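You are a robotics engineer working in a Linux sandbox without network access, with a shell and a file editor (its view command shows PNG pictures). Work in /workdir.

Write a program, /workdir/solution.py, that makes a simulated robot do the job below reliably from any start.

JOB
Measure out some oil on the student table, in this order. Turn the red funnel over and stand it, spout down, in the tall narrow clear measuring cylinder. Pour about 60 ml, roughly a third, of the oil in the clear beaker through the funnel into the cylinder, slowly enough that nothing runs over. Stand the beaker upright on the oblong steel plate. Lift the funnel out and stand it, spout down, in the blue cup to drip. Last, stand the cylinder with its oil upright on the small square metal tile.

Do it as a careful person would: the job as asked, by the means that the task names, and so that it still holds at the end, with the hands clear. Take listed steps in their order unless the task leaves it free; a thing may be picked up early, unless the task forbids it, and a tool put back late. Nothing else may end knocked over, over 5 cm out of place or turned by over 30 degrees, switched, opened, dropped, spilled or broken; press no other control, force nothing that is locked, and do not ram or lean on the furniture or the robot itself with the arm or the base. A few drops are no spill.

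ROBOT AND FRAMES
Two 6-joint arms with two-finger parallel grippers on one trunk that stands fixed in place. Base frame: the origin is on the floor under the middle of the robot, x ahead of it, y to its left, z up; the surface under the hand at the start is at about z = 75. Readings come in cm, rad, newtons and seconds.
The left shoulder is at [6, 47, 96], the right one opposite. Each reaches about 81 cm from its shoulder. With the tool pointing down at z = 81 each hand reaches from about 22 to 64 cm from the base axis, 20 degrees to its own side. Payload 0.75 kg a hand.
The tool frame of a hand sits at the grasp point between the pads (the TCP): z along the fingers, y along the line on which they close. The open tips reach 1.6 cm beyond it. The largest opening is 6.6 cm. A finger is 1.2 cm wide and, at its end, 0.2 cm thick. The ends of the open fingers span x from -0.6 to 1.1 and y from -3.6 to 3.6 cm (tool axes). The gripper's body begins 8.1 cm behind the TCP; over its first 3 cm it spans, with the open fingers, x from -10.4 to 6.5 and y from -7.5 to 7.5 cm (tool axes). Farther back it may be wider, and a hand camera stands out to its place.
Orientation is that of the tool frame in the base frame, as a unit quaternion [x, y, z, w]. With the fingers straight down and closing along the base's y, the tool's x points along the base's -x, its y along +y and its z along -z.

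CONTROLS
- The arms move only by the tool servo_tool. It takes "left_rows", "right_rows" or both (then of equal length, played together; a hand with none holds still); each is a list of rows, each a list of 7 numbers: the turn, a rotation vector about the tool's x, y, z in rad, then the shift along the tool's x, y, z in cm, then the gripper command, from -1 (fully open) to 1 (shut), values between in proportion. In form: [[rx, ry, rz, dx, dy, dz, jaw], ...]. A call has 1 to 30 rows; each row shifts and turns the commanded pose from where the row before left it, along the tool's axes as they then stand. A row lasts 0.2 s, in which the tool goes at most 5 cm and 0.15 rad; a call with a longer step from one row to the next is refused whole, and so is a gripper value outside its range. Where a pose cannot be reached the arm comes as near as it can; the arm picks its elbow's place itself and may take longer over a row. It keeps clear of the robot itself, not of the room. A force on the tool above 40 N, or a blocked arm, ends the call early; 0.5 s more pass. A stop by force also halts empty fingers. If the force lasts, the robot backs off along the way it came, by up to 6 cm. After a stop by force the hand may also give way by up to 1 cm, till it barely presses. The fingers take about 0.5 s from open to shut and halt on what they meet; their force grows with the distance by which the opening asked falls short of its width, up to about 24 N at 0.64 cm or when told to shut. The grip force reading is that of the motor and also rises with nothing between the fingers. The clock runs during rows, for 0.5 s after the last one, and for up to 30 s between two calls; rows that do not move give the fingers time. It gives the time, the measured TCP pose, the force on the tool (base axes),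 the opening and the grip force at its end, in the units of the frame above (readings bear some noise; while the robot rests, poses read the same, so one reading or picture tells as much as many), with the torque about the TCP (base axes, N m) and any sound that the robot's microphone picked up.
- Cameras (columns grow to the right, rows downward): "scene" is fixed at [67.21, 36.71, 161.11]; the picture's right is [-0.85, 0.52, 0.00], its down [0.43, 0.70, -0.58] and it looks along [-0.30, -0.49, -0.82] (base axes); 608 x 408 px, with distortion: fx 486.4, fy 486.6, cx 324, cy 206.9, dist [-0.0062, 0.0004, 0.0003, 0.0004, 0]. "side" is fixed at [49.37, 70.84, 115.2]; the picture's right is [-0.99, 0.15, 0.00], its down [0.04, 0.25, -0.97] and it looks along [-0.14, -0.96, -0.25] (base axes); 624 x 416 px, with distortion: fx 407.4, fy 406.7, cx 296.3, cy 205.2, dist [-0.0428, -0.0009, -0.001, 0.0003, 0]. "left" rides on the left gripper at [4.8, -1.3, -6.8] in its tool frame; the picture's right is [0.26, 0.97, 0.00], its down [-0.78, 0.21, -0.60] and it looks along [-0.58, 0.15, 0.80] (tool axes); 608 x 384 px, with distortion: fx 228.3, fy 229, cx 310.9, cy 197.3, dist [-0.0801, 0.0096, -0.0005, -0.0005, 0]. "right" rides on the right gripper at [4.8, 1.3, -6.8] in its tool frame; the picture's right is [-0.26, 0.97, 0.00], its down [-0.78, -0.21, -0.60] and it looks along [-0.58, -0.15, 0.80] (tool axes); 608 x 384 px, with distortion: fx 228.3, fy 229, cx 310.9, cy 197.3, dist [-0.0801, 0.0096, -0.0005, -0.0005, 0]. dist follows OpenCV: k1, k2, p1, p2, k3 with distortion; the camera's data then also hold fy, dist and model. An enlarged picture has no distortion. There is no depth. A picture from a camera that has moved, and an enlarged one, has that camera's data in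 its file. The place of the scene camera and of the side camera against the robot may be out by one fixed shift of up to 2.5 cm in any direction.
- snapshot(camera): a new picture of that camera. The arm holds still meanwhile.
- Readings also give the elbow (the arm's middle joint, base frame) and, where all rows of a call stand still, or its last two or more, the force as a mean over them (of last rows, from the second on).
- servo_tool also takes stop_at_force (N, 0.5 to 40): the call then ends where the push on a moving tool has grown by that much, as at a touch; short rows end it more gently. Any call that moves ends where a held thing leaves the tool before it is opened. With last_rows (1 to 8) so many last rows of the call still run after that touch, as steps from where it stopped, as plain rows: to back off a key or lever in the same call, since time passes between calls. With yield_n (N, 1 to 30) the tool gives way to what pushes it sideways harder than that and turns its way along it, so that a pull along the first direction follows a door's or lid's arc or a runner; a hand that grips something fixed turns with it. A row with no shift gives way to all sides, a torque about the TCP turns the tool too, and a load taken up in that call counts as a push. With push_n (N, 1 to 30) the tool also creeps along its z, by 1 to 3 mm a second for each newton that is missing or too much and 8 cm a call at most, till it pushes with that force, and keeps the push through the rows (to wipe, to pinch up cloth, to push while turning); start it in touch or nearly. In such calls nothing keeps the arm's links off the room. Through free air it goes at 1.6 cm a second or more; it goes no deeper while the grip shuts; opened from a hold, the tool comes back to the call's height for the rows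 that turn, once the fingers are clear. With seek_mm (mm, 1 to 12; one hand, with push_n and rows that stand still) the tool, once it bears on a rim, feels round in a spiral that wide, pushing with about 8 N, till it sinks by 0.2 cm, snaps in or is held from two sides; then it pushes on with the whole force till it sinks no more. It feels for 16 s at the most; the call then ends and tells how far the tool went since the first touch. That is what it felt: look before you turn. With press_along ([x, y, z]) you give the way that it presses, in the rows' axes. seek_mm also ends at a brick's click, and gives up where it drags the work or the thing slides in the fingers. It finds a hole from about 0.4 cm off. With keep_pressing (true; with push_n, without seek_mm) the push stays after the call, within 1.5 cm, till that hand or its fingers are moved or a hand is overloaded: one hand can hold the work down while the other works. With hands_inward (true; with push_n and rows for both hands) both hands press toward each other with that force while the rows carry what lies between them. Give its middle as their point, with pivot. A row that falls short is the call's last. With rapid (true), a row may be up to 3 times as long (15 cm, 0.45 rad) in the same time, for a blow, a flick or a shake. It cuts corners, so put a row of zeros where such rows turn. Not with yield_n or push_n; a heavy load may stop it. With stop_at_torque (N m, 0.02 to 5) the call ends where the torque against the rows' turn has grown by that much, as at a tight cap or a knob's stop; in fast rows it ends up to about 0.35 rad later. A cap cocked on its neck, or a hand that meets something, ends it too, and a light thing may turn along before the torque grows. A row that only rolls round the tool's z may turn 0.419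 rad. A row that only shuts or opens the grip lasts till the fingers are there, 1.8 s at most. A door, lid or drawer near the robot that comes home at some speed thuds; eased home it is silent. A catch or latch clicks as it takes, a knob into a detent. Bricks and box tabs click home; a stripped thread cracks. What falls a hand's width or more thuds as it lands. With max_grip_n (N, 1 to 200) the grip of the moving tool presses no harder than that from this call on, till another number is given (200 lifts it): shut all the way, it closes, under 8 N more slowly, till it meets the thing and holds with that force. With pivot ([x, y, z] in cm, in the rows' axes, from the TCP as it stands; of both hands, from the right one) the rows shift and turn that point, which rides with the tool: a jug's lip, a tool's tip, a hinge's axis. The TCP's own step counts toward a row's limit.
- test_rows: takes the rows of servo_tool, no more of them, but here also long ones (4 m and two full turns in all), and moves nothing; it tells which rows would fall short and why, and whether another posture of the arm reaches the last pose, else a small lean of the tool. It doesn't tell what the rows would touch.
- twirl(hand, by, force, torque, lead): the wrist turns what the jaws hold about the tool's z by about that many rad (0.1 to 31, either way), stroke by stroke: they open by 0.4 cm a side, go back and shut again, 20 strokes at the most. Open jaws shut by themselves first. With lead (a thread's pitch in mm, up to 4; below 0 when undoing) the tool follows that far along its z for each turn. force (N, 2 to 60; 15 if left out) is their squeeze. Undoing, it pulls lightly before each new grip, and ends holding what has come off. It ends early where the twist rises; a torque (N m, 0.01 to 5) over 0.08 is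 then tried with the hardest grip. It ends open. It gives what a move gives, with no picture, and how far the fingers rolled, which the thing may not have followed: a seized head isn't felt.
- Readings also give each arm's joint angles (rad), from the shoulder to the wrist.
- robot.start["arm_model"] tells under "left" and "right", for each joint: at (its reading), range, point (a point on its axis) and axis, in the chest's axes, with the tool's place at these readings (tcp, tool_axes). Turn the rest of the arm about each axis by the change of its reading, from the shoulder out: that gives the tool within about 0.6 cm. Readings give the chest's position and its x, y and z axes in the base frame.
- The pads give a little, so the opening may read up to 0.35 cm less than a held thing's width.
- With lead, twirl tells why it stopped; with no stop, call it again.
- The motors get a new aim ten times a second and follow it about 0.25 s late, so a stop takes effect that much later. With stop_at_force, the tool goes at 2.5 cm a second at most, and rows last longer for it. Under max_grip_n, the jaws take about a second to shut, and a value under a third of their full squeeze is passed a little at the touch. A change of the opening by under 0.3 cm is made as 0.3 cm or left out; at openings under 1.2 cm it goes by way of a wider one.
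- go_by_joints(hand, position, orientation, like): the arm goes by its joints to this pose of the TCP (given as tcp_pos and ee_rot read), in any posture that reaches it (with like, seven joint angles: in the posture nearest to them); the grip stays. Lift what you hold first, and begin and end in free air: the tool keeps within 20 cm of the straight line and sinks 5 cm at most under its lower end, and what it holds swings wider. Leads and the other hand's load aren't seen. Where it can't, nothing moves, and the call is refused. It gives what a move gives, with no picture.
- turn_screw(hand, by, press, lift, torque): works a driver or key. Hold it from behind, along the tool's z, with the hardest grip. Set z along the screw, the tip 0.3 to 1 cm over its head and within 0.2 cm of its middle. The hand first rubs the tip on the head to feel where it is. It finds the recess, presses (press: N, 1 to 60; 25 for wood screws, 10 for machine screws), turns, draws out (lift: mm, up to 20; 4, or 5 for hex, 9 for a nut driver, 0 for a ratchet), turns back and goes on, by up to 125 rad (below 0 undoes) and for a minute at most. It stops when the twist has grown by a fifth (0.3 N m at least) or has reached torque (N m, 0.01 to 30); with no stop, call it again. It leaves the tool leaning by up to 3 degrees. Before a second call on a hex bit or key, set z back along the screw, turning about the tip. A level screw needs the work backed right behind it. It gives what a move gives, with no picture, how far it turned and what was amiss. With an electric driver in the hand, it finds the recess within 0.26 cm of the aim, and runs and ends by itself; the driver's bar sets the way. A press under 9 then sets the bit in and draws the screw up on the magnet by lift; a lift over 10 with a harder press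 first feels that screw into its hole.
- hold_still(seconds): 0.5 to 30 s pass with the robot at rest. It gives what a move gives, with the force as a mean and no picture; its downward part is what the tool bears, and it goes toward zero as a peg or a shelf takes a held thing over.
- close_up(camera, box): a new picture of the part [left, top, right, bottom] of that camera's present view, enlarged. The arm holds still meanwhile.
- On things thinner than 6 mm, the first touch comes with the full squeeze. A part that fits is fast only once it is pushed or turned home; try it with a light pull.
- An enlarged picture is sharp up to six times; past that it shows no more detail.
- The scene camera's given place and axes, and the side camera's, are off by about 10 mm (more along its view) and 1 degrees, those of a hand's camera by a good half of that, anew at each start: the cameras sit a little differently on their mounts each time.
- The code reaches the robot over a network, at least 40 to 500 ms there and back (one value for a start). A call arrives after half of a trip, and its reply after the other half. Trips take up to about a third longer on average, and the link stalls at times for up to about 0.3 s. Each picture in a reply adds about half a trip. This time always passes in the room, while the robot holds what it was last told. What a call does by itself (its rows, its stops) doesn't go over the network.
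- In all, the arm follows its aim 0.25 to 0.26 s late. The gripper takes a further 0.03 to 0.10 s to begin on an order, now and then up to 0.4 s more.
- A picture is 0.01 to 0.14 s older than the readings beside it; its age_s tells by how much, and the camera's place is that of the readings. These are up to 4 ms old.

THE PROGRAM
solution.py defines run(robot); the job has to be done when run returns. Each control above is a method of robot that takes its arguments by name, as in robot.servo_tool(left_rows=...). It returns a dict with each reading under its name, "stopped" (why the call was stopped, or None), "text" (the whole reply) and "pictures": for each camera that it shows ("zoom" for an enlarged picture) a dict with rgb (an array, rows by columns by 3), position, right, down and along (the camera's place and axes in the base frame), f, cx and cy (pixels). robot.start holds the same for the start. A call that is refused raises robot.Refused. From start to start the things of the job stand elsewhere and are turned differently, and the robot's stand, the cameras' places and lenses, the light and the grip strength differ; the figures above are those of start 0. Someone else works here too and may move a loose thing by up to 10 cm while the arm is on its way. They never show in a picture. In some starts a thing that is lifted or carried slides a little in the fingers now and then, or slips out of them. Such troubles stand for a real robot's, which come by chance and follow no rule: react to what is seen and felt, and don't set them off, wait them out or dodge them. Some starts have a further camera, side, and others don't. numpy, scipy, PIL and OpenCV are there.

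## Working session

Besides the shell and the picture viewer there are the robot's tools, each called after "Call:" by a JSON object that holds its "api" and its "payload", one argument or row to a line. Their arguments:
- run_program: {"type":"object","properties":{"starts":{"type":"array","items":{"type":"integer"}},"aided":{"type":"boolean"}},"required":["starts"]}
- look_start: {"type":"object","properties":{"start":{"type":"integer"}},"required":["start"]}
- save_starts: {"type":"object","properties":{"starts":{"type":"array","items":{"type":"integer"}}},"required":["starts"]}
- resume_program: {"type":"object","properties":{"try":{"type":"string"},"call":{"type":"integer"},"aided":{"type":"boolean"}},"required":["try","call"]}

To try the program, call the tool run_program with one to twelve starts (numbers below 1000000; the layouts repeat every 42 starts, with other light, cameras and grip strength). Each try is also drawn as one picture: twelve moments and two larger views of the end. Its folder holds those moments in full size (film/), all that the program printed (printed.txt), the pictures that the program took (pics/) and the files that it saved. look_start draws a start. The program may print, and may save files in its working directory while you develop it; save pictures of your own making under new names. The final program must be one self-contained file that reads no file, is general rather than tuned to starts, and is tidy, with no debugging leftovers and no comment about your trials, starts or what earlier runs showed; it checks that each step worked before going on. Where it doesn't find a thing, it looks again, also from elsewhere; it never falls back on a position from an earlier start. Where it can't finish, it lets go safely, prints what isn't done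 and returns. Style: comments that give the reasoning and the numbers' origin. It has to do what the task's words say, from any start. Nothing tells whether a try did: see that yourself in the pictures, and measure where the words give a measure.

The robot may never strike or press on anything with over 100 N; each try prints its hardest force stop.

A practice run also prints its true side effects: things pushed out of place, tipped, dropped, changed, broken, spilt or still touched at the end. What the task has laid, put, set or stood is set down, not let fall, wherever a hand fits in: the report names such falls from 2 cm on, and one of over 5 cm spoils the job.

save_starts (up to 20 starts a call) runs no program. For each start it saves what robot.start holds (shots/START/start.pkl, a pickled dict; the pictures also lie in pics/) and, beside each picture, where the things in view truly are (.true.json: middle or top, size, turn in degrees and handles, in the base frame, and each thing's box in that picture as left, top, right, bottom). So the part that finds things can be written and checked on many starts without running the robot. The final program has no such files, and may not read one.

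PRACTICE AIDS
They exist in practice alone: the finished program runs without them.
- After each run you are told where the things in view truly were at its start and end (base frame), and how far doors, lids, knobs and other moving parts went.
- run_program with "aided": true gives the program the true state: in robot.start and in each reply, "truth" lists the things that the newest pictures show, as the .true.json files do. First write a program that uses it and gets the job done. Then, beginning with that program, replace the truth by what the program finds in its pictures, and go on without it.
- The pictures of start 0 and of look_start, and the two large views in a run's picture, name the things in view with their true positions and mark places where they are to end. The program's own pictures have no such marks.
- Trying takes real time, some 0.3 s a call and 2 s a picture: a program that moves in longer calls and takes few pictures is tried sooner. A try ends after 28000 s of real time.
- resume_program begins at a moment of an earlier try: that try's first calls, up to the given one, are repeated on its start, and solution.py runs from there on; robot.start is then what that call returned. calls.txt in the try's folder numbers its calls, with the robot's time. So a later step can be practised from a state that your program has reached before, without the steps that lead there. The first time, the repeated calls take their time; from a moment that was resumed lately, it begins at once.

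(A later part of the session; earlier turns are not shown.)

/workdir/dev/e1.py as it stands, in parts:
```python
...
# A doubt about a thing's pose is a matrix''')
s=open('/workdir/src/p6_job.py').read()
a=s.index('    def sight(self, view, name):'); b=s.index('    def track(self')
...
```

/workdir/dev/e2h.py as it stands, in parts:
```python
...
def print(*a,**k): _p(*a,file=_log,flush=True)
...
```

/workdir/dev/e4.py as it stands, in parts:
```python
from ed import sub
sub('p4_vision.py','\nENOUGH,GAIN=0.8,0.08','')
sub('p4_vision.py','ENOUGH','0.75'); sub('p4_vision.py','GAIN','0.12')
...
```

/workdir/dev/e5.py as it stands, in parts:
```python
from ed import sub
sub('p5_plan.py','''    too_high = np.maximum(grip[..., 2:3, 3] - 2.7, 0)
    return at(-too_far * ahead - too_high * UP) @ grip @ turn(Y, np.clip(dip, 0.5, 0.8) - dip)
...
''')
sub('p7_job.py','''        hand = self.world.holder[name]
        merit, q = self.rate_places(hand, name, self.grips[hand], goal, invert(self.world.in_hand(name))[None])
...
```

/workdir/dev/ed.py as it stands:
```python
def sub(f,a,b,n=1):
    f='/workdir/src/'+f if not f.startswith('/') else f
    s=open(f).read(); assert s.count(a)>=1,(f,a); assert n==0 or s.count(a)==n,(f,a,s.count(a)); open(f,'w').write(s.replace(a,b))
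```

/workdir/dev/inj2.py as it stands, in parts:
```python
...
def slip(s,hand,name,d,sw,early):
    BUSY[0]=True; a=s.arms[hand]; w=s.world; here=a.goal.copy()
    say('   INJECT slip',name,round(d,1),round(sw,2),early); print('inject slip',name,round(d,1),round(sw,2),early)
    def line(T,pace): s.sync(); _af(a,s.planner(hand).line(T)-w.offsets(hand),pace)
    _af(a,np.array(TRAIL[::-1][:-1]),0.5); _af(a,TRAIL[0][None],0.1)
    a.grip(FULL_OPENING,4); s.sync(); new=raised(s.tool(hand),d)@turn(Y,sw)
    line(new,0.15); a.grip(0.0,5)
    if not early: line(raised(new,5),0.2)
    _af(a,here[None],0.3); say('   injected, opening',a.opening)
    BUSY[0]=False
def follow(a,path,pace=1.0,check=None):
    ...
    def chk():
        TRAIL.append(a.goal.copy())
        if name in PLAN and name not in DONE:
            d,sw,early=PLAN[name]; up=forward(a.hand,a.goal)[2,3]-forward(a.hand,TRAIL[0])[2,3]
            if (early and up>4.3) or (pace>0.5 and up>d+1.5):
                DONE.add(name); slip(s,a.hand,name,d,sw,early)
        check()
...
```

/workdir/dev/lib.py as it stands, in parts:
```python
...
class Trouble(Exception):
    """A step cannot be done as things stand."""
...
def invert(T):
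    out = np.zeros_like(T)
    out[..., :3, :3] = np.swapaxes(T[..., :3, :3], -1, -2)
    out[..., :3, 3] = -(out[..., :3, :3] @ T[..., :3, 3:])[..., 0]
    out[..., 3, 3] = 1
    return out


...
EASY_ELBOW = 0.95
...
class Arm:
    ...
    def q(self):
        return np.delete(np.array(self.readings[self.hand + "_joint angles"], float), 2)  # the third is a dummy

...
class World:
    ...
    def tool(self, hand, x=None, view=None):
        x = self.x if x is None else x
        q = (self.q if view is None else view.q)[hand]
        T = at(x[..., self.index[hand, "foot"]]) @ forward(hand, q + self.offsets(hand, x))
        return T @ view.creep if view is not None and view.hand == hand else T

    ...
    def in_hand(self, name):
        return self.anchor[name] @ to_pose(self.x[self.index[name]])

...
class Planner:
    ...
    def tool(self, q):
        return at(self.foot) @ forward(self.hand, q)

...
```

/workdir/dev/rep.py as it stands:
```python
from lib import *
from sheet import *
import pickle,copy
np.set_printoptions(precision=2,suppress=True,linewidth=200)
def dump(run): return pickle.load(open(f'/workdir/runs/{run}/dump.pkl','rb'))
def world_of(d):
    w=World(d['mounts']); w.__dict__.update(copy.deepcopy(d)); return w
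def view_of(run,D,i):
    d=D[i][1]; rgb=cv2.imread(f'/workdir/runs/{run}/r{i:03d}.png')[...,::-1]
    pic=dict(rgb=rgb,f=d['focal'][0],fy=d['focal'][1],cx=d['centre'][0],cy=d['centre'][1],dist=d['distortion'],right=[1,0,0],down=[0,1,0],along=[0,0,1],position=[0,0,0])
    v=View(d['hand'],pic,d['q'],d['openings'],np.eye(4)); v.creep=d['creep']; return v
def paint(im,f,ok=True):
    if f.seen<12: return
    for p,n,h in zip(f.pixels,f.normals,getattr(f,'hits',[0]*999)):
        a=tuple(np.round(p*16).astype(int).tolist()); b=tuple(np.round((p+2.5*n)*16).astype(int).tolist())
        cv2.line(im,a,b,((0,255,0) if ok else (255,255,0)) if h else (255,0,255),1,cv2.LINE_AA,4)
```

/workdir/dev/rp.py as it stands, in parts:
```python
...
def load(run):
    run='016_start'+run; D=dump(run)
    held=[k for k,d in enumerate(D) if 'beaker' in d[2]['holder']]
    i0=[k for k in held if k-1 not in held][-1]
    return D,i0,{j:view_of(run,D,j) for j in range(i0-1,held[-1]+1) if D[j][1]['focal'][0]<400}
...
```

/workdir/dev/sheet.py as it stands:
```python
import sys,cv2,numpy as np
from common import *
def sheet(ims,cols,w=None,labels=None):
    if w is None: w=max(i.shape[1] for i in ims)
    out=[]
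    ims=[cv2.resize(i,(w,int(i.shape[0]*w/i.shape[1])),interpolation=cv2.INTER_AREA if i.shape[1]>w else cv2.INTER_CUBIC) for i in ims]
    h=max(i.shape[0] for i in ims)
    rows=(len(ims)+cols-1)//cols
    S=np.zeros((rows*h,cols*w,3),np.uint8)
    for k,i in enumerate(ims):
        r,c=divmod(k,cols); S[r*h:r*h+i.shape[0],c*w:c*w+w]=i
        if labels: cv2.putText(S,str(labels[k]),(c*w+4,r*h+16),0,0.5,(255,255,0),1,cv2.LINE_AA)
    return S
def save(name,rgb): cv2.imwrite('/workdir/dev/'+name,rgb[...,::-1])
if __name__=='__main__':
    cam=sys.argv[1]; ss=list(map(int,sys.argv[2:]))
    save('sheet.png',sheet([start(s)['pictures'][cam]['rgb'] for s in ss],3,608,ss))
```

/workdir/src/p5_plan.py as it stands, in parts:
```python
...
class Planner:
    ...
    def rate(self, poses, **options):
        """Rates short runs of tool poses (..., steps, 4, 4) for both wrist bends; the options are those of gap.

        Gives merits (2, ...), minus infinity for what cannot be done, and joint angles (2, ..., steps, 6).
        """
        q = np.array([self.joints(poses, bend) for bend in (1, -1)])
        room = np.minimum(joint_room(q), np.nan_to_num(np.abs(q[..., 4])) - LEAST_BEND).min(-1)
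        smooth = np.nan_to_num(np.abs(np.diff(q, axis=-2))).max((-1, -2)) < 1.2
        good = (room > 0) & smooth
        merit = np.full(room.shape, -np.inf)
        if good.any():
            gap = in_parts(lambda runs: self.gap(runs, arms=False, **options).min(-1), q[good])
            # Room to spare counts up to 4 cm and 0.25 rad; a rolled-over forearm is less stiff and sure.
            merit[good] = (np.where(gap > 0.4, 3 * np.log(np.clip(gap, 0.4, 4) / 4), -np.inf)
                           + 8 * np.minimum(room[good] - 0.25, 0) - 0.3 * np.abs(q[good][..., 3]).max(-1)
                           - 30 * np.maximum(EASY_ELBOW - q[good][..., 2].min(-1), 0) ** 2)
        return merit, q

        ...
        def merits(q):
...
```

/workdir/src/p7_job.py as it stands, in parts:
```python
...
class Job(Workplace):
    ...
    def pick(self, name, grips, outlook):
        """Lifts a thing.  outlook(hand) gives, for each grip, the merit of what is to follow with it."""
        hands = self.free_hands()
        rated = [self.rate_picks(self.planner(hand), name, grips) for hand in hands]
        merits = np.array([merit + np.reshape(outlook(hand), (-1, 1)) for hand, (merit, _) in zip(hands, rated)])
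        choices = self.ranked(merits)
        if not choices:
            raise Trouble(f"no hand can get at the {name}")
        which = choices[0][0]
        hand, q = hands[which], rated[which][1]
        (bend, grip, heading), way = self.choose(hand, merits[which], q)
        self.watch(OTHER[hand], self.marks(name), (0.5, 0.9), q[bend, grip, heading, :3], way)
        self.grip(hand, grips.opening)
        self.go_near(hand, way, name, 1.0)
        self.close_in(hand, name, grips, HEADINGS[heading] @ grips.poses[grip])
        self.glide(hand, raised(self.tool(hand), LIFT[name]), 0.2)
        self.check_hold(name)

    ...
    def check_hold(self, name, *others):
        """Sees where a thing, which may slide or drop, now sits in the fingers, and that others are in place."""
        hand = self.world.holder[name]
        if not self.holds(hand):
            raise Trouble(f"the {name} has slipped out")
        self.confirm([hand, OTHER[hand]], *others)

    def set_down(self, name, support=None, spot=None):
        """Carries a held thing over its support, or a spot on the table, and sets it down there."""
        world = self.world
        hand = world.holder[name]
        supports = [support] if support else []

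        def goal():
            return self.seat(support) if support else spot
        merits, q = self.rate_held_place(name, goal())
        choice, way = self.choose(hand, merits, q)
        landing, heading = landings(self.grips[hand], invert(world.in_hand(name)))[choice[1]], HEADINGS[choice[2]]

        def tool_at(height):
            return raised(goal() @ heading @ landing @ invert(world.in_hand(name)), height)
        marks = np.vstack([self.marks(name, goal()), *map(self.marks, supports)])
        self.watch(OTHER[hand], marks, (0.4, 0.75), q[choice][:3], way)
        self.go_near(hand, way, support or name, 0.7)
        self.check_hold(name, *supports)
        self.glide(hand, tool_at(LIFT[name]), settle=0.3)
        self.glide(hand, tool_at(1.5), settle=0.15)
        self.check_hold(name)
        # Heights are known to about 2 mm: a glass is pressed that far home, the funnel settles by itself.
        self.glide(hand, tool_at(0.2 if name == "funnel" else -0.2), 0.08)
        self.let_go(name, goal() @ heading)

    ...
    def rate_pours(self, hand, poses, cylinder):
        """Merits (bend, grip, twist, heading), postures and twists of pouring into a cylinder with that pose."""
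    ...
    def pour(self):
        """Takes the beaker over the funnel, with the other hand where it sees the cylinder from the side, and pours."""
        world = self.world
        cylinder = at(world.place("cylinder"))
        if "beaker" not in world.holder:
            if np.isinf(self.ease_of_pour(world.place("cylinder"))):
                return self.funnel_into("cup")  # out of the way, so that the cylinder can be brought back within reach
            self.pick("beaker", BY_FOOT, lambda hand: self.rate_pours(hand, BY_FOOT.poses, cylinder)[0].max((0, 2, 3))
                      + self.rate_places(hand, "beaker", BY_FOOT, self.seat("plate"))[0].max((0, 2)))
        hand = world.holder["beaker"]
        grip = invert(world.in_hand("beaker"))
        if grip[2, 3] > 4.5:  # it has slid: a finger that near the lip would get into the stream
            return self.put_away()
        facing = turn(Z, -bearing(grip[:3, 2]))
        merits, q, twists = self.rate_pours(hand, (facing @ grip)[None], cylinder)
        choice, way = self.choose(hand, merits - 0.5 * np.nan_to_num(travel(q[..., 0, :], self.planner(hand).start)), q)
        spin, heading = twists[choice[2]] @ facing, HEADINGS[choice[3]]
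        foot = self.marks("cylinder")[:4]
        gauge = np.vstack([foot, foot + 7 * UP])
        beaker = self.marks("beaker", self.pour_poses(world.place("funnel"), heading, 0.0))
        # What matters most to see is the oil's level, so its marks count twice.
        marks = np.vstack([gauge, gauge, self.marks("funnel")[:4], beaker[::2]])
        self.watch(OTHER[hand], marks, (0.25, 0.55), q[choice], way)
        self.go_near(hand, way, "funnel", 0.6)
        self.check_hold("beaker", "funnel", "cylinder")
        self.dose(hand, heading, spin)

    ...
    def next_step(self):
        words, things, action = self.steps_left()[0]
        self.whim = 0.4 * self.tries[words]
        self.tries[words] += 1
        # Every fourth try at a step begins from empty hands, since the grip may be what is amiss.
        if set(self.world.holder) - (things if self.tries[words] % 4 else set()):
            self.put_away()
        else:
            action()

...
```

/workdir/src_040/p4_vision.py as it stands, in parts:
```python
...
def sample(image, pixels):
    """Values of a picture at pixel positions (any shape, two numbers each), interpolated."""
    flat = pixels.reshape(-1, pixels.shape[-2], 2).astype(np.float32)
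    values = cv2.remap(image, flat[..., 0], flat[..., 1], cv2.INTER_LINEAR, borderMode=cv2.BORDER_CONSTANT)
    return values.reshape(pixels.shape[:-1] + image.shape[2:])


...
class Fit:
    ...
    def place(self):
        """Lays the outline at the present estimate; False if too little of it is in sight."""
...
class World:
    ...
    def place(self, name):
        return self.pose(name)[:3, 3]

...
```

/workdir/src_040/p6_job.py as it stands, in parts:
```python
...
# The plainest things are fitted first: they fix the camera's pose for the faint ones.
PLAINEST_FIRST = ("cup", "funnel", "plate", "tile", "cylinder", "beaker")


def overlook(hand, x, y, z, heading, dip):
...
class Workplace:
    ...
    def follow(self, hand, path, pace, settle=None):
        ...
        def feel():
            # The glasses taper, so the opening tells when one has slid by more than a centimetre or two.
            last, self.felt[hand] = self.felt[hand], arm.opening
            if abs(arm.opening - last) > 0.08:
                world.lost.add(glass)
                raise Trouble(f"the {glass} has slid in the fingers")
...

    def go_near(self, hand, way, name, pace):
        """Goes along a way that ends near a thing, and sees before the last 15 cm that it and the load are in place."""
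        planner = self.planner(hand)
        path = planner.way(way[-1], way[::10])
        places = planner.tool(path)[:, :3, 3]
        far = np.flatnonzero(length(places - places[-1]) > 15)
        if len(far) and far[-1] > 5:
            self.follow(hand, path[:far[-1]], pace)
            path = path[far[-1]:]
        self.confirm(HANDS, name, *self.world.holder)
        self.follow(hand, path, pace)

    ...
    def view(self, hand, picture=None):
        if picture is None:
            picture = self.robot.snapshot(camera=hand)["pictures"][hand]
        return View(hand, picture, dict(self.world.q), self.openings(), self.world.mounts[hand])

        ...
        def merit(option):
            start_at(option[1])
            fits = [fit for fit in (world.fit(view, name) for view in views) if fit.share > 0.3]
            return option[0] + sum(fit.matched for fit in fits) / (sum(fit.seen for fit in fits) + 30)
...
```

View /workdir/runs/041_start608/film.png

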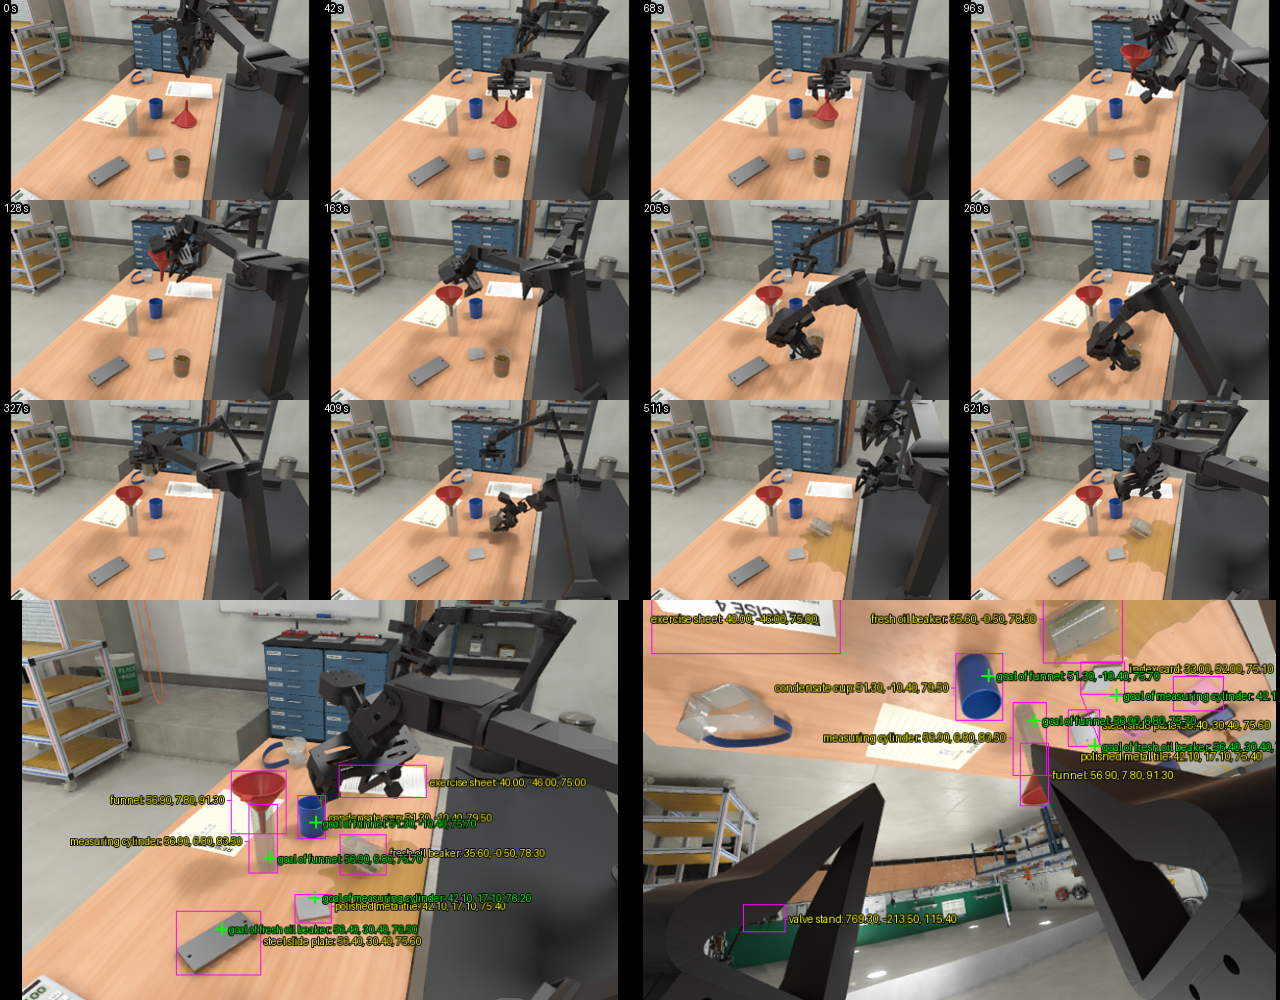

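```bash
cd /workdir/runs; awk '$1>=156 && $1<215' 041_start608/servo.txt | cut -c1-150; awk '/^\[178 t370\] recover/{f=1} f' 041_start608/log.txt | grep -v '^   v[0-9]' | sed -e 's/fun \[[^]]*\] cyl \[[^]]*\]//; s/pla \[.*//' | cut -c1-200 | head -40; grep WIDTHS 041_start608/log.txt; sed -n '165,176p' 041_start608/calls.txt | cut -c1-250
```

```text
156 l 6 [ 0.8   0.49  0.94 -0.1   0.87  0.2 ] [-0.   -0.    0.02  0.01  0.   -0.01] miss 0.48 trim 0.006
157 l 6 [ 0.85  0.55  0.9  -0.31  0.9   0.46] [-0.01 -0.    0.03  0.01 -0.01 -0.01] miss 0.40 trim 0.006
158 l 6 [ 0.89  0.6   0.86 -0.51  0.94  0.72] [-0.   -0.    0.03  0.   -0.01  0.  ] miss 0.54 trim 0.006
159 l 6 [ 0.91  0.67  0.85 -0.69  0.99  0.98] [-0.    0.    0.02  0.02  0.   -0.01] miss 0.32 trim 0.006
160 l 6 [ 0.94  0.73  0.84 -0.87  1.03  1.24] [-0.   -0.    0.02  0.02 -0.   -0.01] miss 0.50 trim 0.006
164 l 11 [ 0.92  0.77  0.71 -0.76  1.13  1.1 ] [ 0.   -0.    0.04  0.   -0.02  0.01] miss 0.32 trim 0.006
165 l 11 [ 0.91  0.82  0.59 -0.69  1.23  1.  ] [ 0.    0.    0.03  0.01 -0.    0.01] miss 0.42 trim 0.006
166 l 2 [ 0.92  0.83  0.58 -0.7   1.23  0.99] [-0.    0.    0.02  0.01  0.    0.  ] miss 0.26 trim 0.011
168 l 10 [ 0.89  0.76  0.56 -0.51  1.2   1.02] [-0.    0.05  0.02  0.   -0.   -0.01] miss 0.00 trim 0.000
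169 r 5 [ 0.09  0.66  1.15  0.88  1.37 -1.75] [-0.    0.02  0.   -0.01  0.    0.  ] miss 0.45 trim 0.000
172 r 18 [ 0.59 -0.03  1.83  0.4   0.95 -0.87] [-0.    0.03 -0.01 -0.    0.01 -0.  ] miss 0.22 trim 0.000
173 r 18 [ 1.08 -0.68  2.49 -0.08  0.54  0.  ] [-0.    0.02 -0.01 -0.    0.01 -0.  ] miss 0.40 trim 0.000
175 l 5 [ 0.94  0.67  0.71 -0.55  1.17  1.07] [-0.04  0.11 -0.08  0.03  0.03 -0.04] miss 0.00 trim 0.000
176 r 5 [ 1.08 -0.68  2.49 -0.08  0.54  0.  ] [-0.    0.02 -0.01 -0.    0.01  0.01] miss 0.31 trim 0.000
179 r 5 [ 1.08 -0.68  2.49 -0.08  0.54  0.  ] [-0.    0.02 -0.01 -0.    0.01  0.01] miss 0.37 trim 0.000
182 r 5 [ 1.08 -0.68  2.49 -0.08  0.54  0.  ] [-0.    0.02 -0.01 -0.    0.01  0.01] miss 0.37 trim 0.000
185 r 5 [ 1.08 -0.68  2.49 -0.08  0.54  0.  ] [-0.    0.02 -0.01 -0.    0.01  0.01] miss 0.37 trim 0.000
188 r 15 [ 0.57 -0.11  2.    0.41  1.02 -1.04] [ 0.01  0.01  0.   -0.01  0.    0.02] miss 0.35 trim 0.000
189 r 15 [ 0.07  0.45  1.54  0.89  1.49 -2.06] [ 0.01  0.01  0.01 -0.01 -0.01  0.02] miss 0.34 trim 0.000
190 l 5 [ 0.98  0.67  0.74 -0.63  1.28  1.11] [-0.    0.06 -0.    0.02 -0.   -0.01] miss 1.14 trim 0.000
191 l 5 [ 1.05  0.69  0.85 -0.71  1.3   1.22] [-0.    0.01 -0.01  0.01  0.01 -0.  ] miss 0.62 trim 0.000
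192 l 5 [ 1.09  0.74  0.95 -0.76  1.26  1.39] [-0.    0.01  0.    0.02  0.    0.  ] miss 0.79 trim 0.000
195 l 4 [ 1.13  0.77  1.05 -0.81  1.22  1.54] [-0.    0.01  0.01  0.01 -0.    0.  ] miss 0.71 trim 0.000
196 l 4 [ 1.17  0.81  1.15 -0.85  1.19  1.69] [-0.    0.01 -0.    0.01 -0.   -0.01] miss 0.71 trim 0.000
197 l 4 [ 1.21  0.85  1.25 -0.9   1.15  1.84] [-0.    0.01 -0.    0.01 -0.   -0.01] miss 0.65 trim 0.000
200 l 7 [ 1.24  0.83  1.28 -0.99  1.18  1.98] [-0.    0.03 -0.    0.01 -0.   -0.01] miss 0.81 trim 0.000
201 l 2 [ 1.24  0.8   1.28 -0.99  1.17  1.99] [-0.    0.07 -0.    0.02  0.   -0.01] miss 0.78 trim 0.009
202 l 2 [ 1.24  0.79  1.28 -1.    1.16  1.99] [-0.    0.06 -0.    0.01  0.   -0.  ] miss 0.39 trim 0.017
203 l 2 [ 1.24  0.84  1.27 -0.99  1.18  1.98] [-0.    0.01  0.01  0.01 -0.01 -0.  ] miss 0.18 trim 0.013
204 l 7 [ 1.24  0.9   1.25 -1.01  1.14  2.03] [-0.    0.01  0.01  0.02  0.   -0.01] miss 0.75 trim 0.013
205 l 2 [ 1.24  0.91  1.27 -1.01  1.14  2.04] [-0.    0.01 -0.    0.02 -0.   -0.01] miss 0.16 trim 0.006
206 l 2 [ 1.24  0.91  1.27 -1.02  1.15  2.04] [-0.    0.02 -0.    0.01 -0.   -0.01] miss 0.62 trim 0.008
207 l 2 [ 1.24  0.86  1.25 -1.01  1.14  2.04] [0.   0.06 0.02 0.01 0.   0.  ] miss 0.19 trim 0.011
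210 l 12 [ 1.24  0.94  1.25 -1.03  1.11  2.07] [-0.    0.01  0.01  0.02  0.   -0.01] miss 0.63 trim 0.011
211 l 7 [ 1.24  0.94  1.25 -1.03  1.11  2.07] [-0.    0.01  0.    0.01  0.   -0.  ] miss 1.00 trim 0.011
212 l 3 [ 1.25  0.95  1.25 -1.03  1.11  2.07] [-0.    0.01  0.01  0.    0.   -0.  ] miss 1.27 trim 0.011
213 l 13 [ 1.29  0.9   1.27 -1.01  1.15  2.1 ] [-0.01  0.05 -0.    0.   -0.   -0.  ] miss 0.44 trim 0.011
[178 t370] recover
   err  bea [-0.42  0.57  0.73] tilt 13/12 z99.2
[181 t372] pour
   err   bea [-0.42  0.57  0.73] tilt 13/12 z99.2 
[181] TROUBLE the left arm has no way to get there ['next_step', 'pour', 'choose']
[181 t372] recover
   err  bea [-0.42  0.48  0.84] tilt 13/12 z99.2
[184 t376] pour
   err   bea [-0.42  0.48  0.84] tilt 13/12 z99.2 
[184] TROUBLE the left arm has no way to get there ['next_step', 'pour', 'choose']
[184 t376] recover
   err  bea [-0.41  0.49  0.84] tilt 13/12 z99.2
[187 t378] put_away
[187 t378] set_down beaker
  [189] go r [ 0.07  0.46  1.55  0.88  1.49 -2.05] tcp [ 48. -29.  96.] miss 0.34
  [192] go l [ 1.09  0.75  0.96 -0.75  1.26  1.39] tcp [45.  2. 96.] miss 0.79
   err  bea [-0.36  0.31  0.49] tilt 3/8 z91.8
  [197] go l [ 1.21  0.87  1.24 -0.88  1.15  1.84] tcp [39.  2. 81.] miss 0.65
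   err  bea [ 0.35  0.41 -0.15] tilt 7/7 z78.0
   err  bea [ 0.36  0.6  -0.12] tilt 0/0 z76.7
[210 t416] let_go beaker
[218 t429] pour
[218 t429] pick beaker
  [219] go r [-0.09  0.43  1.22  0.75  1.79 -1.89] tcp [ 50. -37. 105.] miss 0.34
  [222] go l [ 1.39  0.56  1.71  1.43 -0.55 -0.21] tcp [27. -8. 89.] miss 0.59
  [225] go l [ 1.35  0.69  1.8   1.65 -0.87 -0.79] tcp [32.  3. 80.] miss 0.58
   gauge 5.75
  [234] shut left 6.22 miss 0.24
   err  bea [ 0.24  0.59 -0.01] tilt 1/1 z79.0
  [238] go r [ 0.42  0.42  1.46  0.68  0.91 -1.29] tcp [ 52. -16.  98.] miss 0.42
   STOPPED 239 stopped in row 6 (left hand): the held thing left the tool; the commanded pose is now the measured one
   err   bea [2.23 2.82 5.29] tilt 1/88 z73.4 
[240] TROUBLE the left arm was stopped (stopped in row 6 (left hand): the held thing left the tool; the commanded pose is now the measured one) ['next_step', 'pour', 'go_near', 'follow', 'follow', 'fo
[240 t472] recover
[245 t483] look_around
   locate beaker LOST
  [249] go l [ 0.44  0.04  1.63  0.38  1.31 -1.17] tcp [ 40.  24. 105.] miss 0.27
  [251] go l [ 1.38  0.02  1.06 -0.28  1.8   0.78] tcp [ 19.  12. 122.] miss 0.23
  [253] go r [ 0.39  0.03  1.67  0.33  1.34 -1.28] tcp [ 40. -26. 104.] miss 1.22
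  [256] go r [ 1.45 -0.05  2.26 -0.87  0.69  1.46] tcp [ 20. -13.  92.] miss 0.82
WIDTHS beaker 84:6.26 92:6.6 94:6.46 115:6.6 139:6.22 211:6.6 235:6.22 239:0.0
165 347.6 s servo_tool
166 348.7 s servo_tool
167 351.7 s servo_tool
168 352.6 s go_by_joints
169 354.4 s servo_tool
170 354.6 s snapshot
171 354.9 s snapshot
172 361.0 s servo_tool
173 365.4 s servo_tool
174 366.9 s servo_tool
175 367.9 s go_by_joints
176 369.6 s servo_tool
```

```bash
cd /workdir/runs; for r in 041_start602 041_start606; do echo == $r; grep -n -B6 -A3 "TROUBLE" $r/log.txt | grep -v -- '-   v[0-9]' | sed -e 's/fun \[[^]]*\] cyl \[[^]]*\]//; s/pla \[.*//' | cut -c1-230; done; sed -n 900,910p ../solution.py
```

```text
== 041_start602
18-  [32] go r [ 0.42  0.32  1.11  0.53  1.44 -1.16] tcp [ 47. -18. 111.] miss 0.13
21-   err  cyl [ 0.12 -0.16  0.03] tilt 1/1 z79.4
22-   INJECT slip cylinder 2.7 0.31 False
23-   err   tilt 1/0 z75.0 bea [ 0.27 -0.19 -0.  ] 
24:[38] TROUBLE the left arm cannot go straight there ['next_step', 'set_up', 'bring_cylinder_near', 'move', 'set_down', 'go_near', 'follow', 'follow', 'follow', 'chk', 'slip', 'line', 'line', 'along']
25-[38 t92] recover
26-[44 t106] look_around
27-   locate cylinder [60.27  1.09 75.  ]
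--
109-   gauge 5.58
111-  [168] shut left 6.25 miss 0.21
112-   err   bea [ 0.56  0.08 -0.48] tilt 0/1 z75.5 
113:[169] TROUBLE the beaker has slid in the fingers ['next_step', 'pour', 'pick', 'glide', 'follow', 'follow', 'follow', 'chk', 'feel']
114-[169 t346] recover
115-[170 t348] look_around
116-   locate beaker LOST
--
132-   err  bea [ 0.33 -0.44  0.17] tilt 3/0 z76.4
133-   INJECT slip beaker 5.1 0.37 False
134-   MISS 190 left 3.9
135-   err   bea [-1.07  0.06  1.67] tilt 3/0 z75.0 
136:[191] TROUBLE the left arm is held back ['next_step', 'pour', 'put_away', 'set_down', 'go_near', 'follow', 'follow', 'follow', 'chk', 'slip', 'follow', 'halt']
137-[191 t396] recover
== 041_start606
63-   err  bea [ 0.54 -0.31  0.07] tilt 1/1 z78.7
64-  [99] go r [ 0.42 -0.01  2.07  0.87  0.53 -1.22] tcp [ 43. -22.  97.] miss 0.34
65-   INJECT slip beaker 3.8 0.03 False
66-   injected, opening 6.44
67-   err   bea [-5.24  0.06 -1.56] tilt 2/6 z79.7 
68:[107] TROUBLE the beaker has slid in the fingers ['next_step', 'pour', 'go_near', 'follow', 'follow', 'follow', 'chk', 'feel']
69-[107 t238] recover
70-[108 t240] look_around
71-   locate beaker LOST
--
189-   err  cyl [ 0.09 -1.05 -0.4 ] tilt 2/2 z75.8
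190-[303 t589] set_down cylinder tile
191-  [304] go l [ 0.4   0.39  1.28  0.35  1.64 -1.88] tcp [ 44.  23. 100.] miss 0.39
192-   INJECT slip cylinder 2.5 0.02 False
193-   MISS 308 right 4.0
194-   err   tilt 2/1 z75.0 bea [ 0.53 -0.2  -0.  ] 
195:[309] TROUBLE the right arm is held back ['next_step', 'move', 'set_down', 'go_near', 'follow', 'follow', 'follow', 'chk', 'slip', 'follow', 'halt']
196-[309 t606] recover

    def support(self, views, name, poses, blur, density):
        """For each of many poses of a thing, the mean support for its outline over the views that show it."""
        total, weights = 0.0, 0.0
        for view in views:
            T = invert(self.camera(view)) @ poses
            points, directions, tints, shown = outline(name, invert(T)[:, :3, 3], self.fill.get(name, 0.0), density)
            pixels, normals = view.trace(T, points, directions)
            weight = shown * sample(view.clear, pixels) / shown.sum(1, keepdims=True)
            total += np.sum(view.support(pixels, normals, tints, blur).clip(-0.3, 1) * weight, 1)
            weights += weight.sum(1)
```

```bash
cd /workdir/runs; awk '$1>=225 && $1<245' 041_start608/servo.txt | cut -c1-150; awk '/^\[218 t429\] pick/{f=1} f' 041_start608/log.txt | cut -c1-150| head -24; cd ../dev; cat sh.py | head -20; grep -o "elbow [0-9.]*" o4.txt | sort -k2 -n | head -3;  grep -o "elbow [0-9.]*" o3.txt | sort -k2 -n | head -12 | tr '\n' ' '
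```

```text
225 l 12 [ 1.34  0.68  1.81  1.65 -0.87 -0.8 ] [ 0.01  0.01 -0.    0.   -0.01  0.01] miss 0.58 trim 0.011
227 l 6 [ 1.3   0.73  1.74  1.61 -0.85 -0.78] [ 0.    0.    0.01  0.01 -0.   -0.01] miss 0.92 trim 0.011
228 l 2 [ 1.3   0.74  1.77  1.61 -0.85 -0.78] [ 0.    0.01 -0.01  0.01 -0.   -0.  ] miss 0.29 trim 0.006
230 l 5 [ 1.26  0.78  1.7   1.59 -0.82 -0.8 ] [ 0.01  0.01  0.01  0.   -0.    0.01] miss 0.14 trim 0.006
233 l 12 [ 1.22  0.8   1.64  1.59 -0.8  -0.85] [0.   0.01 0.01 0.   0.   0.01] miss 0.21 trim 0.006
234 l 7 [ 1.22  0.8   1.64  1.59 -0.8  -0.85] [ 0.    0.01  0.01  0.01  0.   -0.  ] miss 0.24 trim 0.006
235 l 15 [ 1.22  0.65  1.68  1.68 -0.81 -0.97] [-0.    0.05 -0.    0.01  0.01  0.  ] miss 0.76 trim 0.006
238 r 14 [ 0.42  0.36  1.47  0.7   0.9  -1.3 ] [-0.    0.05 -0.02 -0.01  0.01  0.01] miss 0.42 trim 0.000
240 l 6 [ 1.18  0.61  1.71  1.44 -0.63 -0.9 ] [ 0.    0.05 -0.   -0.01 -0.    0.01] miss 0.00 trim 0.000
241 l 5 [ 1.18  0.64  1.7   1.44 -0.63 -0.9 ] [ 0.    0.02  0.01  0.01  0.   -0.01] miss 0.17 trim 0.000
242 l 16 [ 1.29  0.47  1.92  1.45 -0.72 -0.81] [-0.    0.04 -0.   -0.    0.01  0.  ] miss 0.15 trim 0.000
243 l 5 [ 1.29  0.47  1.92  1.45 -0.72 -0.81] [-0.    0.04  0.   -0.    0.01  0.  ] miss 0.23 trim 0.000
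244 l 5 [ 1.29  0.47  1.92  1.45 -0.72 -0.81] [-0.    0.04  0.   -0.    0.01  0.  ] miss 0.14 trim 0.000
[218 t429] pick beaker
  [219] go r [-0.09  0.43  1.22  0.75  1.79 -1.89] tcp [ 50. -37. 105.] miss 0.34
  [222] go l [ 1.39  0.56  1.71  1.43 -0.55 -0.21] tcp [27. -8. 89.] miss 0.59
   v82 l  cup 41/44 fun 47/47 cyl 22/23 bea 26/28
   v83 r  cup 52/52 fun 61/61 pla 37/43 til 40/40 cyl 39/48 bea 62/66
  [225] go l [ 1.35  0.69  1.8   1.65 -0.87 -0.79] tcp [32.  3. 80.] miss 0.58
   v84 l  cup 25/25 fun 60/64 pla 49/52 til 37/40 cyl 38/41 bea 51/60
   v85 l  cup 17/17 fun 44/46 pla 43/52 til 39/40 cyl 26/32 bea 48/60
   gauge 5.75
   v87 l  cup 13/13 fun 24/27 pla 43/52 til 34/40 cyl 17/20 bea 52/60
  [234] shut left 6.22 miss 0.24
   v88 l  cup 19/19 pla 49/52 til 26/26 bea 35/54
   v89 r  cup 52/52 fun 61/61 pla 36/43 til 40/40 cyl 40/49 bea 51/55
   err  bea [ 0.24  0.59 -0.01] tilt 1/1 z79.0
  [238] go r [ 0.42  0.42  1.46  0.68  0.91 -1.29] tcp [ 52. -16.  98.] miss 0.42
   STOPPED 239 stopped in row 6 (left hand): the held thing left the tool; the commanded pose is now the measured one
   err  fun [0.4  0.62 0.07] cyl [ 0.47  0.67 -0.05] bea [2.23 2.82 5.29] tilt 1/88 z73.4 pla [ 0.21  0.36 -0.03] cup [0.52 0.57 0.04] til [0.42 0.51 
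[240] TROUBLE the left arm was stopped (stopped in row 6 (left hand): the held thing left the tool; the commanded pose is now the measured one) ['next
[240 t472] recover
[245 t483] look_around
   locate beaker LOST
  [249] go l [ 0.44  0.04  1.63  0.38  1.31 -1.17] tcp [ 40.  24. 105.] miss 0.27
  [251] go l [ 1.38  0.02  1.06 -0.28  1.8   0.78] tcp [ 19.  12. 122.] miss 0.23
  [253] go r [ 0.39  0.03  1.67  0.33  1.34 -1.28] tcp [ 40. -26. 104.] miss 1.22
import sys,glob
from sheet import *
run=sys.argv[1]; cols=int(sys.argv[2]); ks=sys.argv[3:]
ims=[]
for k in ks:
    f=f'/workdir/runs/{run}/v{int(k):03d}.jpg' if k.isdigit() else glob.glob(f'/workdir/runs/{run}/{k}*g')[0]
    ims.append(cv2.imread(f)[...,::-1])
save('s1.png',sheet(ims,cols,608 if cols>1 else None,ks))
elbow 0.50
elbow 0.69
elbow 0.70
elbow 0.76 elbow 0.77 elbow 0.77 elbow 0.78 elbow 0.79 elbow 0.81 elbow 0.82 elbow 0.84 elbow 0.85 elbow 0.85 elbow 0.87 elbow 0.87 
```

```bash
cd /workdir/dev; python3 sh.py 041_start608 2 87 88 89 90; cat > t7.py <<'E'
from rep import *
D=dump('041_start608')
for i in (87,88,89,90,91):
    w=world_of(D[i][2]); t=D[i][3]['beaker']
    print(i,D[i][0],t['centre'],t['tilt'],t['foot_top_z'], w.tool('left')[:3,3])
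    if 'beaker' in w.holder:
        g=invert(w.in_hand('beaker')); print('  grip',g[:3,3],'dip %.2f'%np.arcsin(-g[2,2]),'roll %.2f'%np.arcsin(g[2,1]))
E
python3 t7.py; sed -n '234,241p' ../runs/041_start608/calls.txt
```

```text
87 232 [37.6, 1.2, 79.5] 0 [75.0, 84.0] [35.53  2.3  77.76]
88 236 [37.6, 1.7, 83.5] 1 [79.0, 88.1] [38.07  2.24 81.81]
  grip [-0.17 -0.12  2.74] dip 0.60 roll 0.00
89 237 [37.6, 1.7, 83.5] 1 [79.0, 88.1] [38.07  2.24 81.81]
  grip [-0.17 -0.12  2.74] dip 0.60 roll 0.00
90 246 [35.6, -0.5, 78.3] 88 [73.4, 83.2] [32.6   1.92 86.14]
91 247 [35.6, -0.5, 78.3] 88 [73.4, 83.2] [32.6   1.92 86.14]
234 460.1 s servo_tool
235 463.8 s servo_tool
236 464.0 s snapshot
237 464.4 s snapshot
238 468.6 s servo_tool
239 471.4 s servo_tool
240 472.4 s go_by_joints
241 474.3 s servo_tool
```

View /workdir/dev/s1.png

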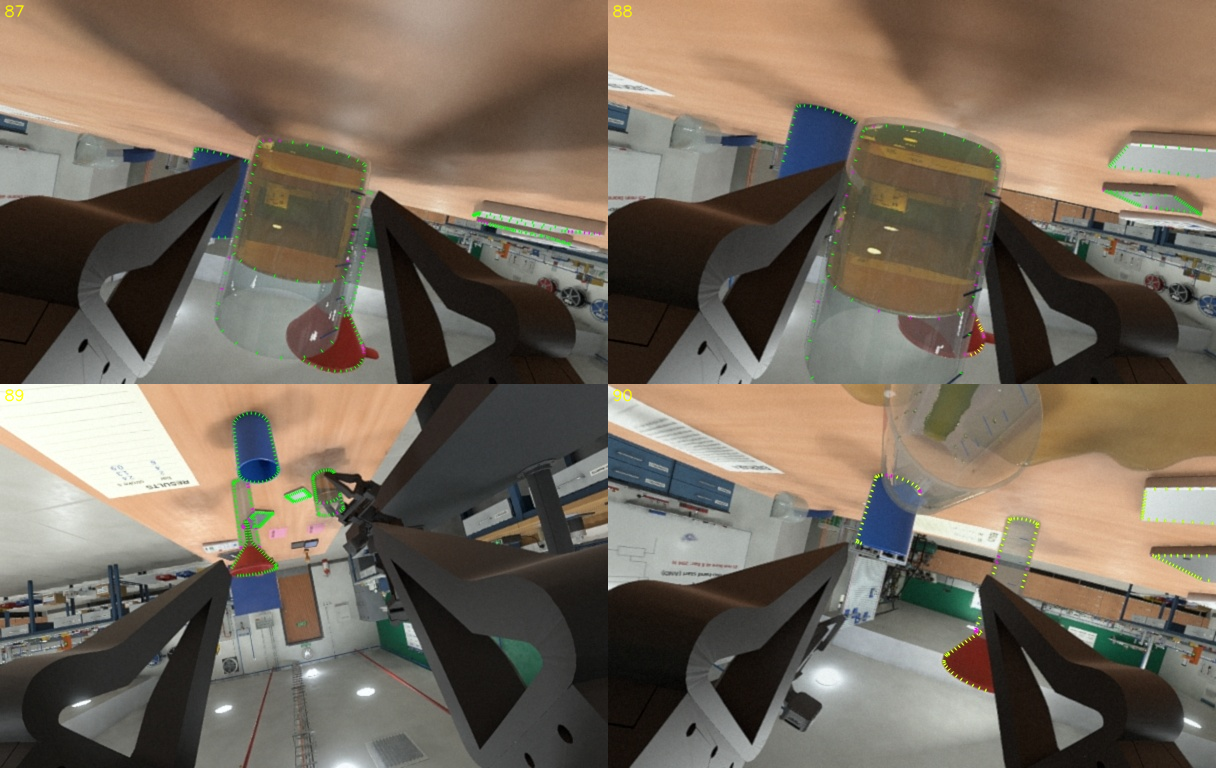

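```bash
cd /workdir/runs; ls -d 0[12][0-9]_* 03* 04* | awk -F_ '{print $1}' | uniq -c | awk '{printf "%s:%s ",$2,$1}'; echo; for d in $(ls -d 01[5-9]_* 02* 03* 04*); do if [ -f $d/log.txt ]; then awk -v d=$d '/\] (pick|set_down|pass_funnel|pour|dose)/{last=$3" "$4} /INJECT/{inj=NR} /left the tool/ && /STOPPED/{print d, "LEFT", last, $2} /TROUBLE the .* (has slid|has slipped)/{ if (NR-inj>4) print d, $4, $5,$6,$7, last}' $d/log.txt; else grep -H -i "left the tool\|slid\|slipped" $d/printed.txt | cut -c1-120; fi; done
```

```text
010:1 011:3 012:3 013:12 014:1 015:12 016:8 017:3 018:1 019:1 020:1 021:1 022:1 023:10 024:10 025:10 026:12 027:1 028:1 029:1 030:1 031:4 032:1 033:2 034:6 035:1 036:1 037:1 038:6 039:1 040:1 041:6 
016_start261 LEFT pick beaker 126
023_start371 LEFT pick beaker 88
024_start402 funnel has slipped out pass_funnel right
024_start404 LEFT pick funnel 38
024_start404 funnel has slipped out pass_funnel right
024_start405 funnel has slipped out pass_funnel right
024_start406 funnel has slipped out pass_funnel right
024_start409 funnel has slipped out pass_funnel right
025_start417 funnel has slipped out pass_funnel right
038_start602 cylinder has slid in set_down cylinder
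039_start502 beaker has slid in pour 
040_start502 beaker has slid in pour 
040_start502 LEFT set_down beaker 25
041_start602 beaker has slid in pick beaker
041_start607 beaker has slid in dose left
041_start608 LEFT pick beaker 239
```

```bash
cd /workdir/runs; for r in 016_start261 023_start371; do echo == $r; grep -n -B5 -A4 "STOPPED.*left the tool" $r/log.txt | grep -v -- '-   v[0-9]' | sed -e 's/fun \[[^]]*\] cyl \[[^]]*\]//; s/pla \[.*//' | cut -c1-170; tail -2 $r/printed.txt; done; echo; grep -B12 -A8 "TROUBLE the beaker has slid.*dose" 041_start607/log.txt | grep -v '^   v[0-9]' | sed -e 's/fun \[[^]]*\] cyl \[[^]]*\]//; s/pla \[.*//' | cut -c1-170; grep WIDTHS 041_start607/log.txt 041_start602/log.txt | cut -c1-300
```

```text
== 016_start261
81-  [121] shut left 6.28 miss 0.22
84-   err  bea [ 0.35 -0.19  0.03] tilt 2/1 z78.4
85-  [125] go r [ 1.25 -0.15  2.24 -0.7   0.49  1.  ] tcp [ 24. -11.  97.] miss 0.16
86:   STOPPED 126 stopped in row 8 (left hand): the held thing left the tool; the commanded pose is now the measured one
87-   err   bea [-3.25  0.31  3.53] tilt 2/0 z75.0 
88-[127] TROUBLE the left arm was stopped (stopped in row 8 (left hand): the held thing left the tool; the commanded pose is now the measured one) ['next_step', 'pour', '
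89-[127 t271] recover
90-[132 t283] look_around
Trouble: no free way for the left arm
Poured about 57 ml. All is done.
== 023_start371
56-  [83] shut left 6.29 miss 0.39
59-   err  bea [ 0.46  0.32 -0.13] tilt 1/1 z79.1
60-  [87] go r [ 1.1  -0.19  2.25 -0.55  0.36  0.68] tcp [ 29. -14.  98.] miss 0.53
61:   STOPPED 88 stopped in row 7 (left hand): the held thing left the tool; the commanded pose is now the measured one
62-   err   bea [2.02 0.55 4.09] tilt 1/0 z75.0 
63-[89] TROUBLE the left arm was stopped (stopped in row 7 (left hand): the held thing left the tool; the commanded pose is now the measured one) ['next_step', 'pour', 'g
64-[89 t203] recover
65-[94 t214] look_around
Trouble: the left arm was stopped (stopped in row 7 (left hand): the held thing left the tool; the commanded pose is now the measured one)
Poured about 63 ml. All is done.

  [168] go r [ 0.88 -0.26  2.35 -0.21  0.29  0.3 ] tcp [ 31. -19.  97.] miss 0.38
  [172] go l [ 0.65  0.28  1.94  0.17 -0.1  -0.2 ] tcp [50. 14. 95.] miss 0.49
   err  bea [0.06 0.25 0.09] tilt 3/4 z91.8
  [179] go l [ 0.69  0.48  1.32  0.83  0.64 -1.05] tcp [ 49.   1. 102.] miss 0.73
   err  bea [0.15 0.36 0.28] tilt 1/0 z98.9
[181 t349] dose left
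   [198 t388] v68 tilt 0.3/1 holds 242 fill 5.63 level 0.25 ml 1.3
   err   bea [0.2  0.08 0.65] tilt 0/1 z99.3 
[198] TROUBLE the beaker has slid in the fingers ['next_step', 'pour', 'dose', 'tip', 'follow', 'follow', 'follow', 'chk', 'feel']
[198 t388] recover
[199 t390] look_around
   locate beaker LOST
  [202] go r [ 0.89 -0.28  1.74 -0.12  0.8   0.19] tcp [ 34. -15. 117.] miss 0.57
  [205] go r [-0.2  -0.09  1.18  0.88  1.81 -1.11] tcp [ 40. -39. 127.] miss 0.55
  [207] go r [ 0.54  0.25  1.23  0.45  1.2  -0.78] tcp [ 46. -14. 111.] miss 0.91
  [209] go r [ 1.11 -0.73  1.68 -0.27  1.35  0.32] tcp [ 21. -29. 127.] miss 0.27
   locate beaker [48.6   1.23 98.87]
041_start607/log.txt:WIDTHS beaker 94:6.3 102:6.6 105:6.5 137:6.6 164:6.33 168:6.3 191:6.22 232:6.6 258:6.25 309:6.22 342:6.6
041_start607/log.txt:WIDTHS cylinder 407:4.85 416:6.58 419:4.85 435:6.55
041_start602/log.txt:WIDTHS cylinder 29:4.79 38:6.55 62:4.86 85:6.55 368:4.69 387:6.6
041_start602/log.txt:WIDTHS beaker 169:6.4 211:6.6 238:6.24 270:6.22 299:6.6
```

```bash
cd /workdir/dev; cat > e6.py <<'E'
from ed import sub
sub('p4_vision.py','sample(view.clear, pixels) / shown.sum(1, keepdims=True)','sample(view.clear, pixels) / np.maximum(shown.sum(1, keepdims=True), 1)')
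sub('p6_job.py','''            # The glasses taper, so the opening tells when one has slid by more than a centimetre or two.
            last, self.felt[hand] = self.felt[hand], arm.opening
            if abs(arm.opening - last) > 0.08:
''','''            # The glasses widen upward, so the opening grows when one slides down by a centimetre or two.
            # It shrinks by up to 0.1 cm as the pads bed in, and by more if they come off its middle.
            last, self.felt[hand] = self.felt[hand], arm.opening
            if not -0.2 < arm.opening - last < 0.08:
''')
sub('p7_job.py','self.whim = 0.4 * self.tries[words]','self.whim = min(0.25 * self.tries[words], 1.0)')
sub('p5_plan.py','''            merit[good] = (np.where(gap > 0.4, 3 * np.log(np.clip(gap, 0.4, 4) / 4), -np.inf)
                           + 8 * np.minimum(room[good] - 0.25, 0) - 0.3 * np.abs(q[good][..., 3]).max(-1)
                           - 30 * np.maximum(EASY_ELBOW - q[good][..., 2].min(-1), 0) ** 2)
''','''            stretch = np.maximum(EASY_ELBOW - q[good][..., 2].min(-1), 0)
            merit[good] = (np.where(gap > 0.4, 3 * np.log(np.clip(gap, 0.4, 4) / 4), -np.inf)
                           + 8 * np.minimum(room[good] - 0.25, 0) - 0.3 * np.abs(q[good][..., 3]).max(-1)
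                           - 30 * stretch ** 2 - 30 * np.maximum(stretch - 0.17, 0))
''')
sub('p7_job.py','''        self.go_near(hand, way, "funnel", 0.6)
        self.check_hold("beaker", "funnel", "cylinder")
''','''        self.go_near(hand, way, "funnel")
        self.check_hold("beaker", "funnel", "cylinder")
        # Near the end of its reach the arm cannot make up for a beaker that has swung in the fingers.
        now = self.rate_pours(hand, (facing @ invert(world.in_hand("beaker")))[None], cylinder)[0]
        if now[choice] < merits[choice] - 4:
            raise Trouble("the beaker has swung in the fingers")
''')
sub('p7_job.py','self.go_near(hand, way, name, 1.0)','self.go_near(hand, way, name)')
sub('p7_job.py','self.go_near(hand, way, support or name, 0.7)','self.go_near(hand, way, support or name)')
sub('p6_job.py','''    def go_near(self, hand, way, name, pace):
        """Goes along a way that ends near a thing, and sees before the last 15 cm that it and the load are in place."""
        planner = self.planner(hand)
''','''    def go_near(self, hand, way, name):
        """Goes along a way that ends near a thing, and sees before the last 15 cm that it and the load are in place."""
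        planner = self.planner(hand)
        pace = 1.0 if planner.load is None else CARRYING_PACE[planner.load[0]]
''')
sub('p6_job.py','''PLAINEST_FIRST = ("cup", "funnel", "plate", "tile", "cylinder", "beaker")
''','''PLAINEST_FIRST = ("cup", "funnel", "plate", "tile", "cylinder", "beaker")
CARRYING_PACE = {"funnel": 0.7, "cylinder": 0.4, "beaker": 0.4}  # gently with oil, which sloshes
''')
E
python3 e6.py; sed -i 's/pace>0.5/pace>0.35/g' inj2.py dbg.py; sed -i 's/_af(a,np.array(TRAIL\[::-1\]\[:-1\]),0.5)/_af(a,np.array(TRAIL[::-1][:-1]),0.5)/' inj2.py; bash build.sh dbg.py; (python3 mock.py $(seq 0 20) > o1.txt 2>&1 &) ; timeout 570 python3 mock.py $(seq 21 41) > o2.txt 2>&1; sleep 20; grep -c "All is done" o1.txt o2.txt; grep -h "Not done\|TROUBLE\|Error" o1.txt o2.txt | cut -c1-200 | sort | uniq -c | head -20; grep -ho "elbow [0-9.]*" o1.txt o2.txt | sort -k2 -n | head -12 | tr '\n' ' '; grep -ho "pour-[0-9]*" o1.txt o2.txt | sort | uniq -c
```

```text
o1.txt:21
o2.txt:21
elbow 0.77 elbow 0.77 elbow 0.77 elbow 0.79 elbow 0.81 elbow 0.82 elbow 0.84 elbow 0.85 elbow 0.85 elbow 0.85 elbow 0.86 elbow 0.87       8 pour-3
     20 pour-4
     13 pour-5
      1 pour-6
```

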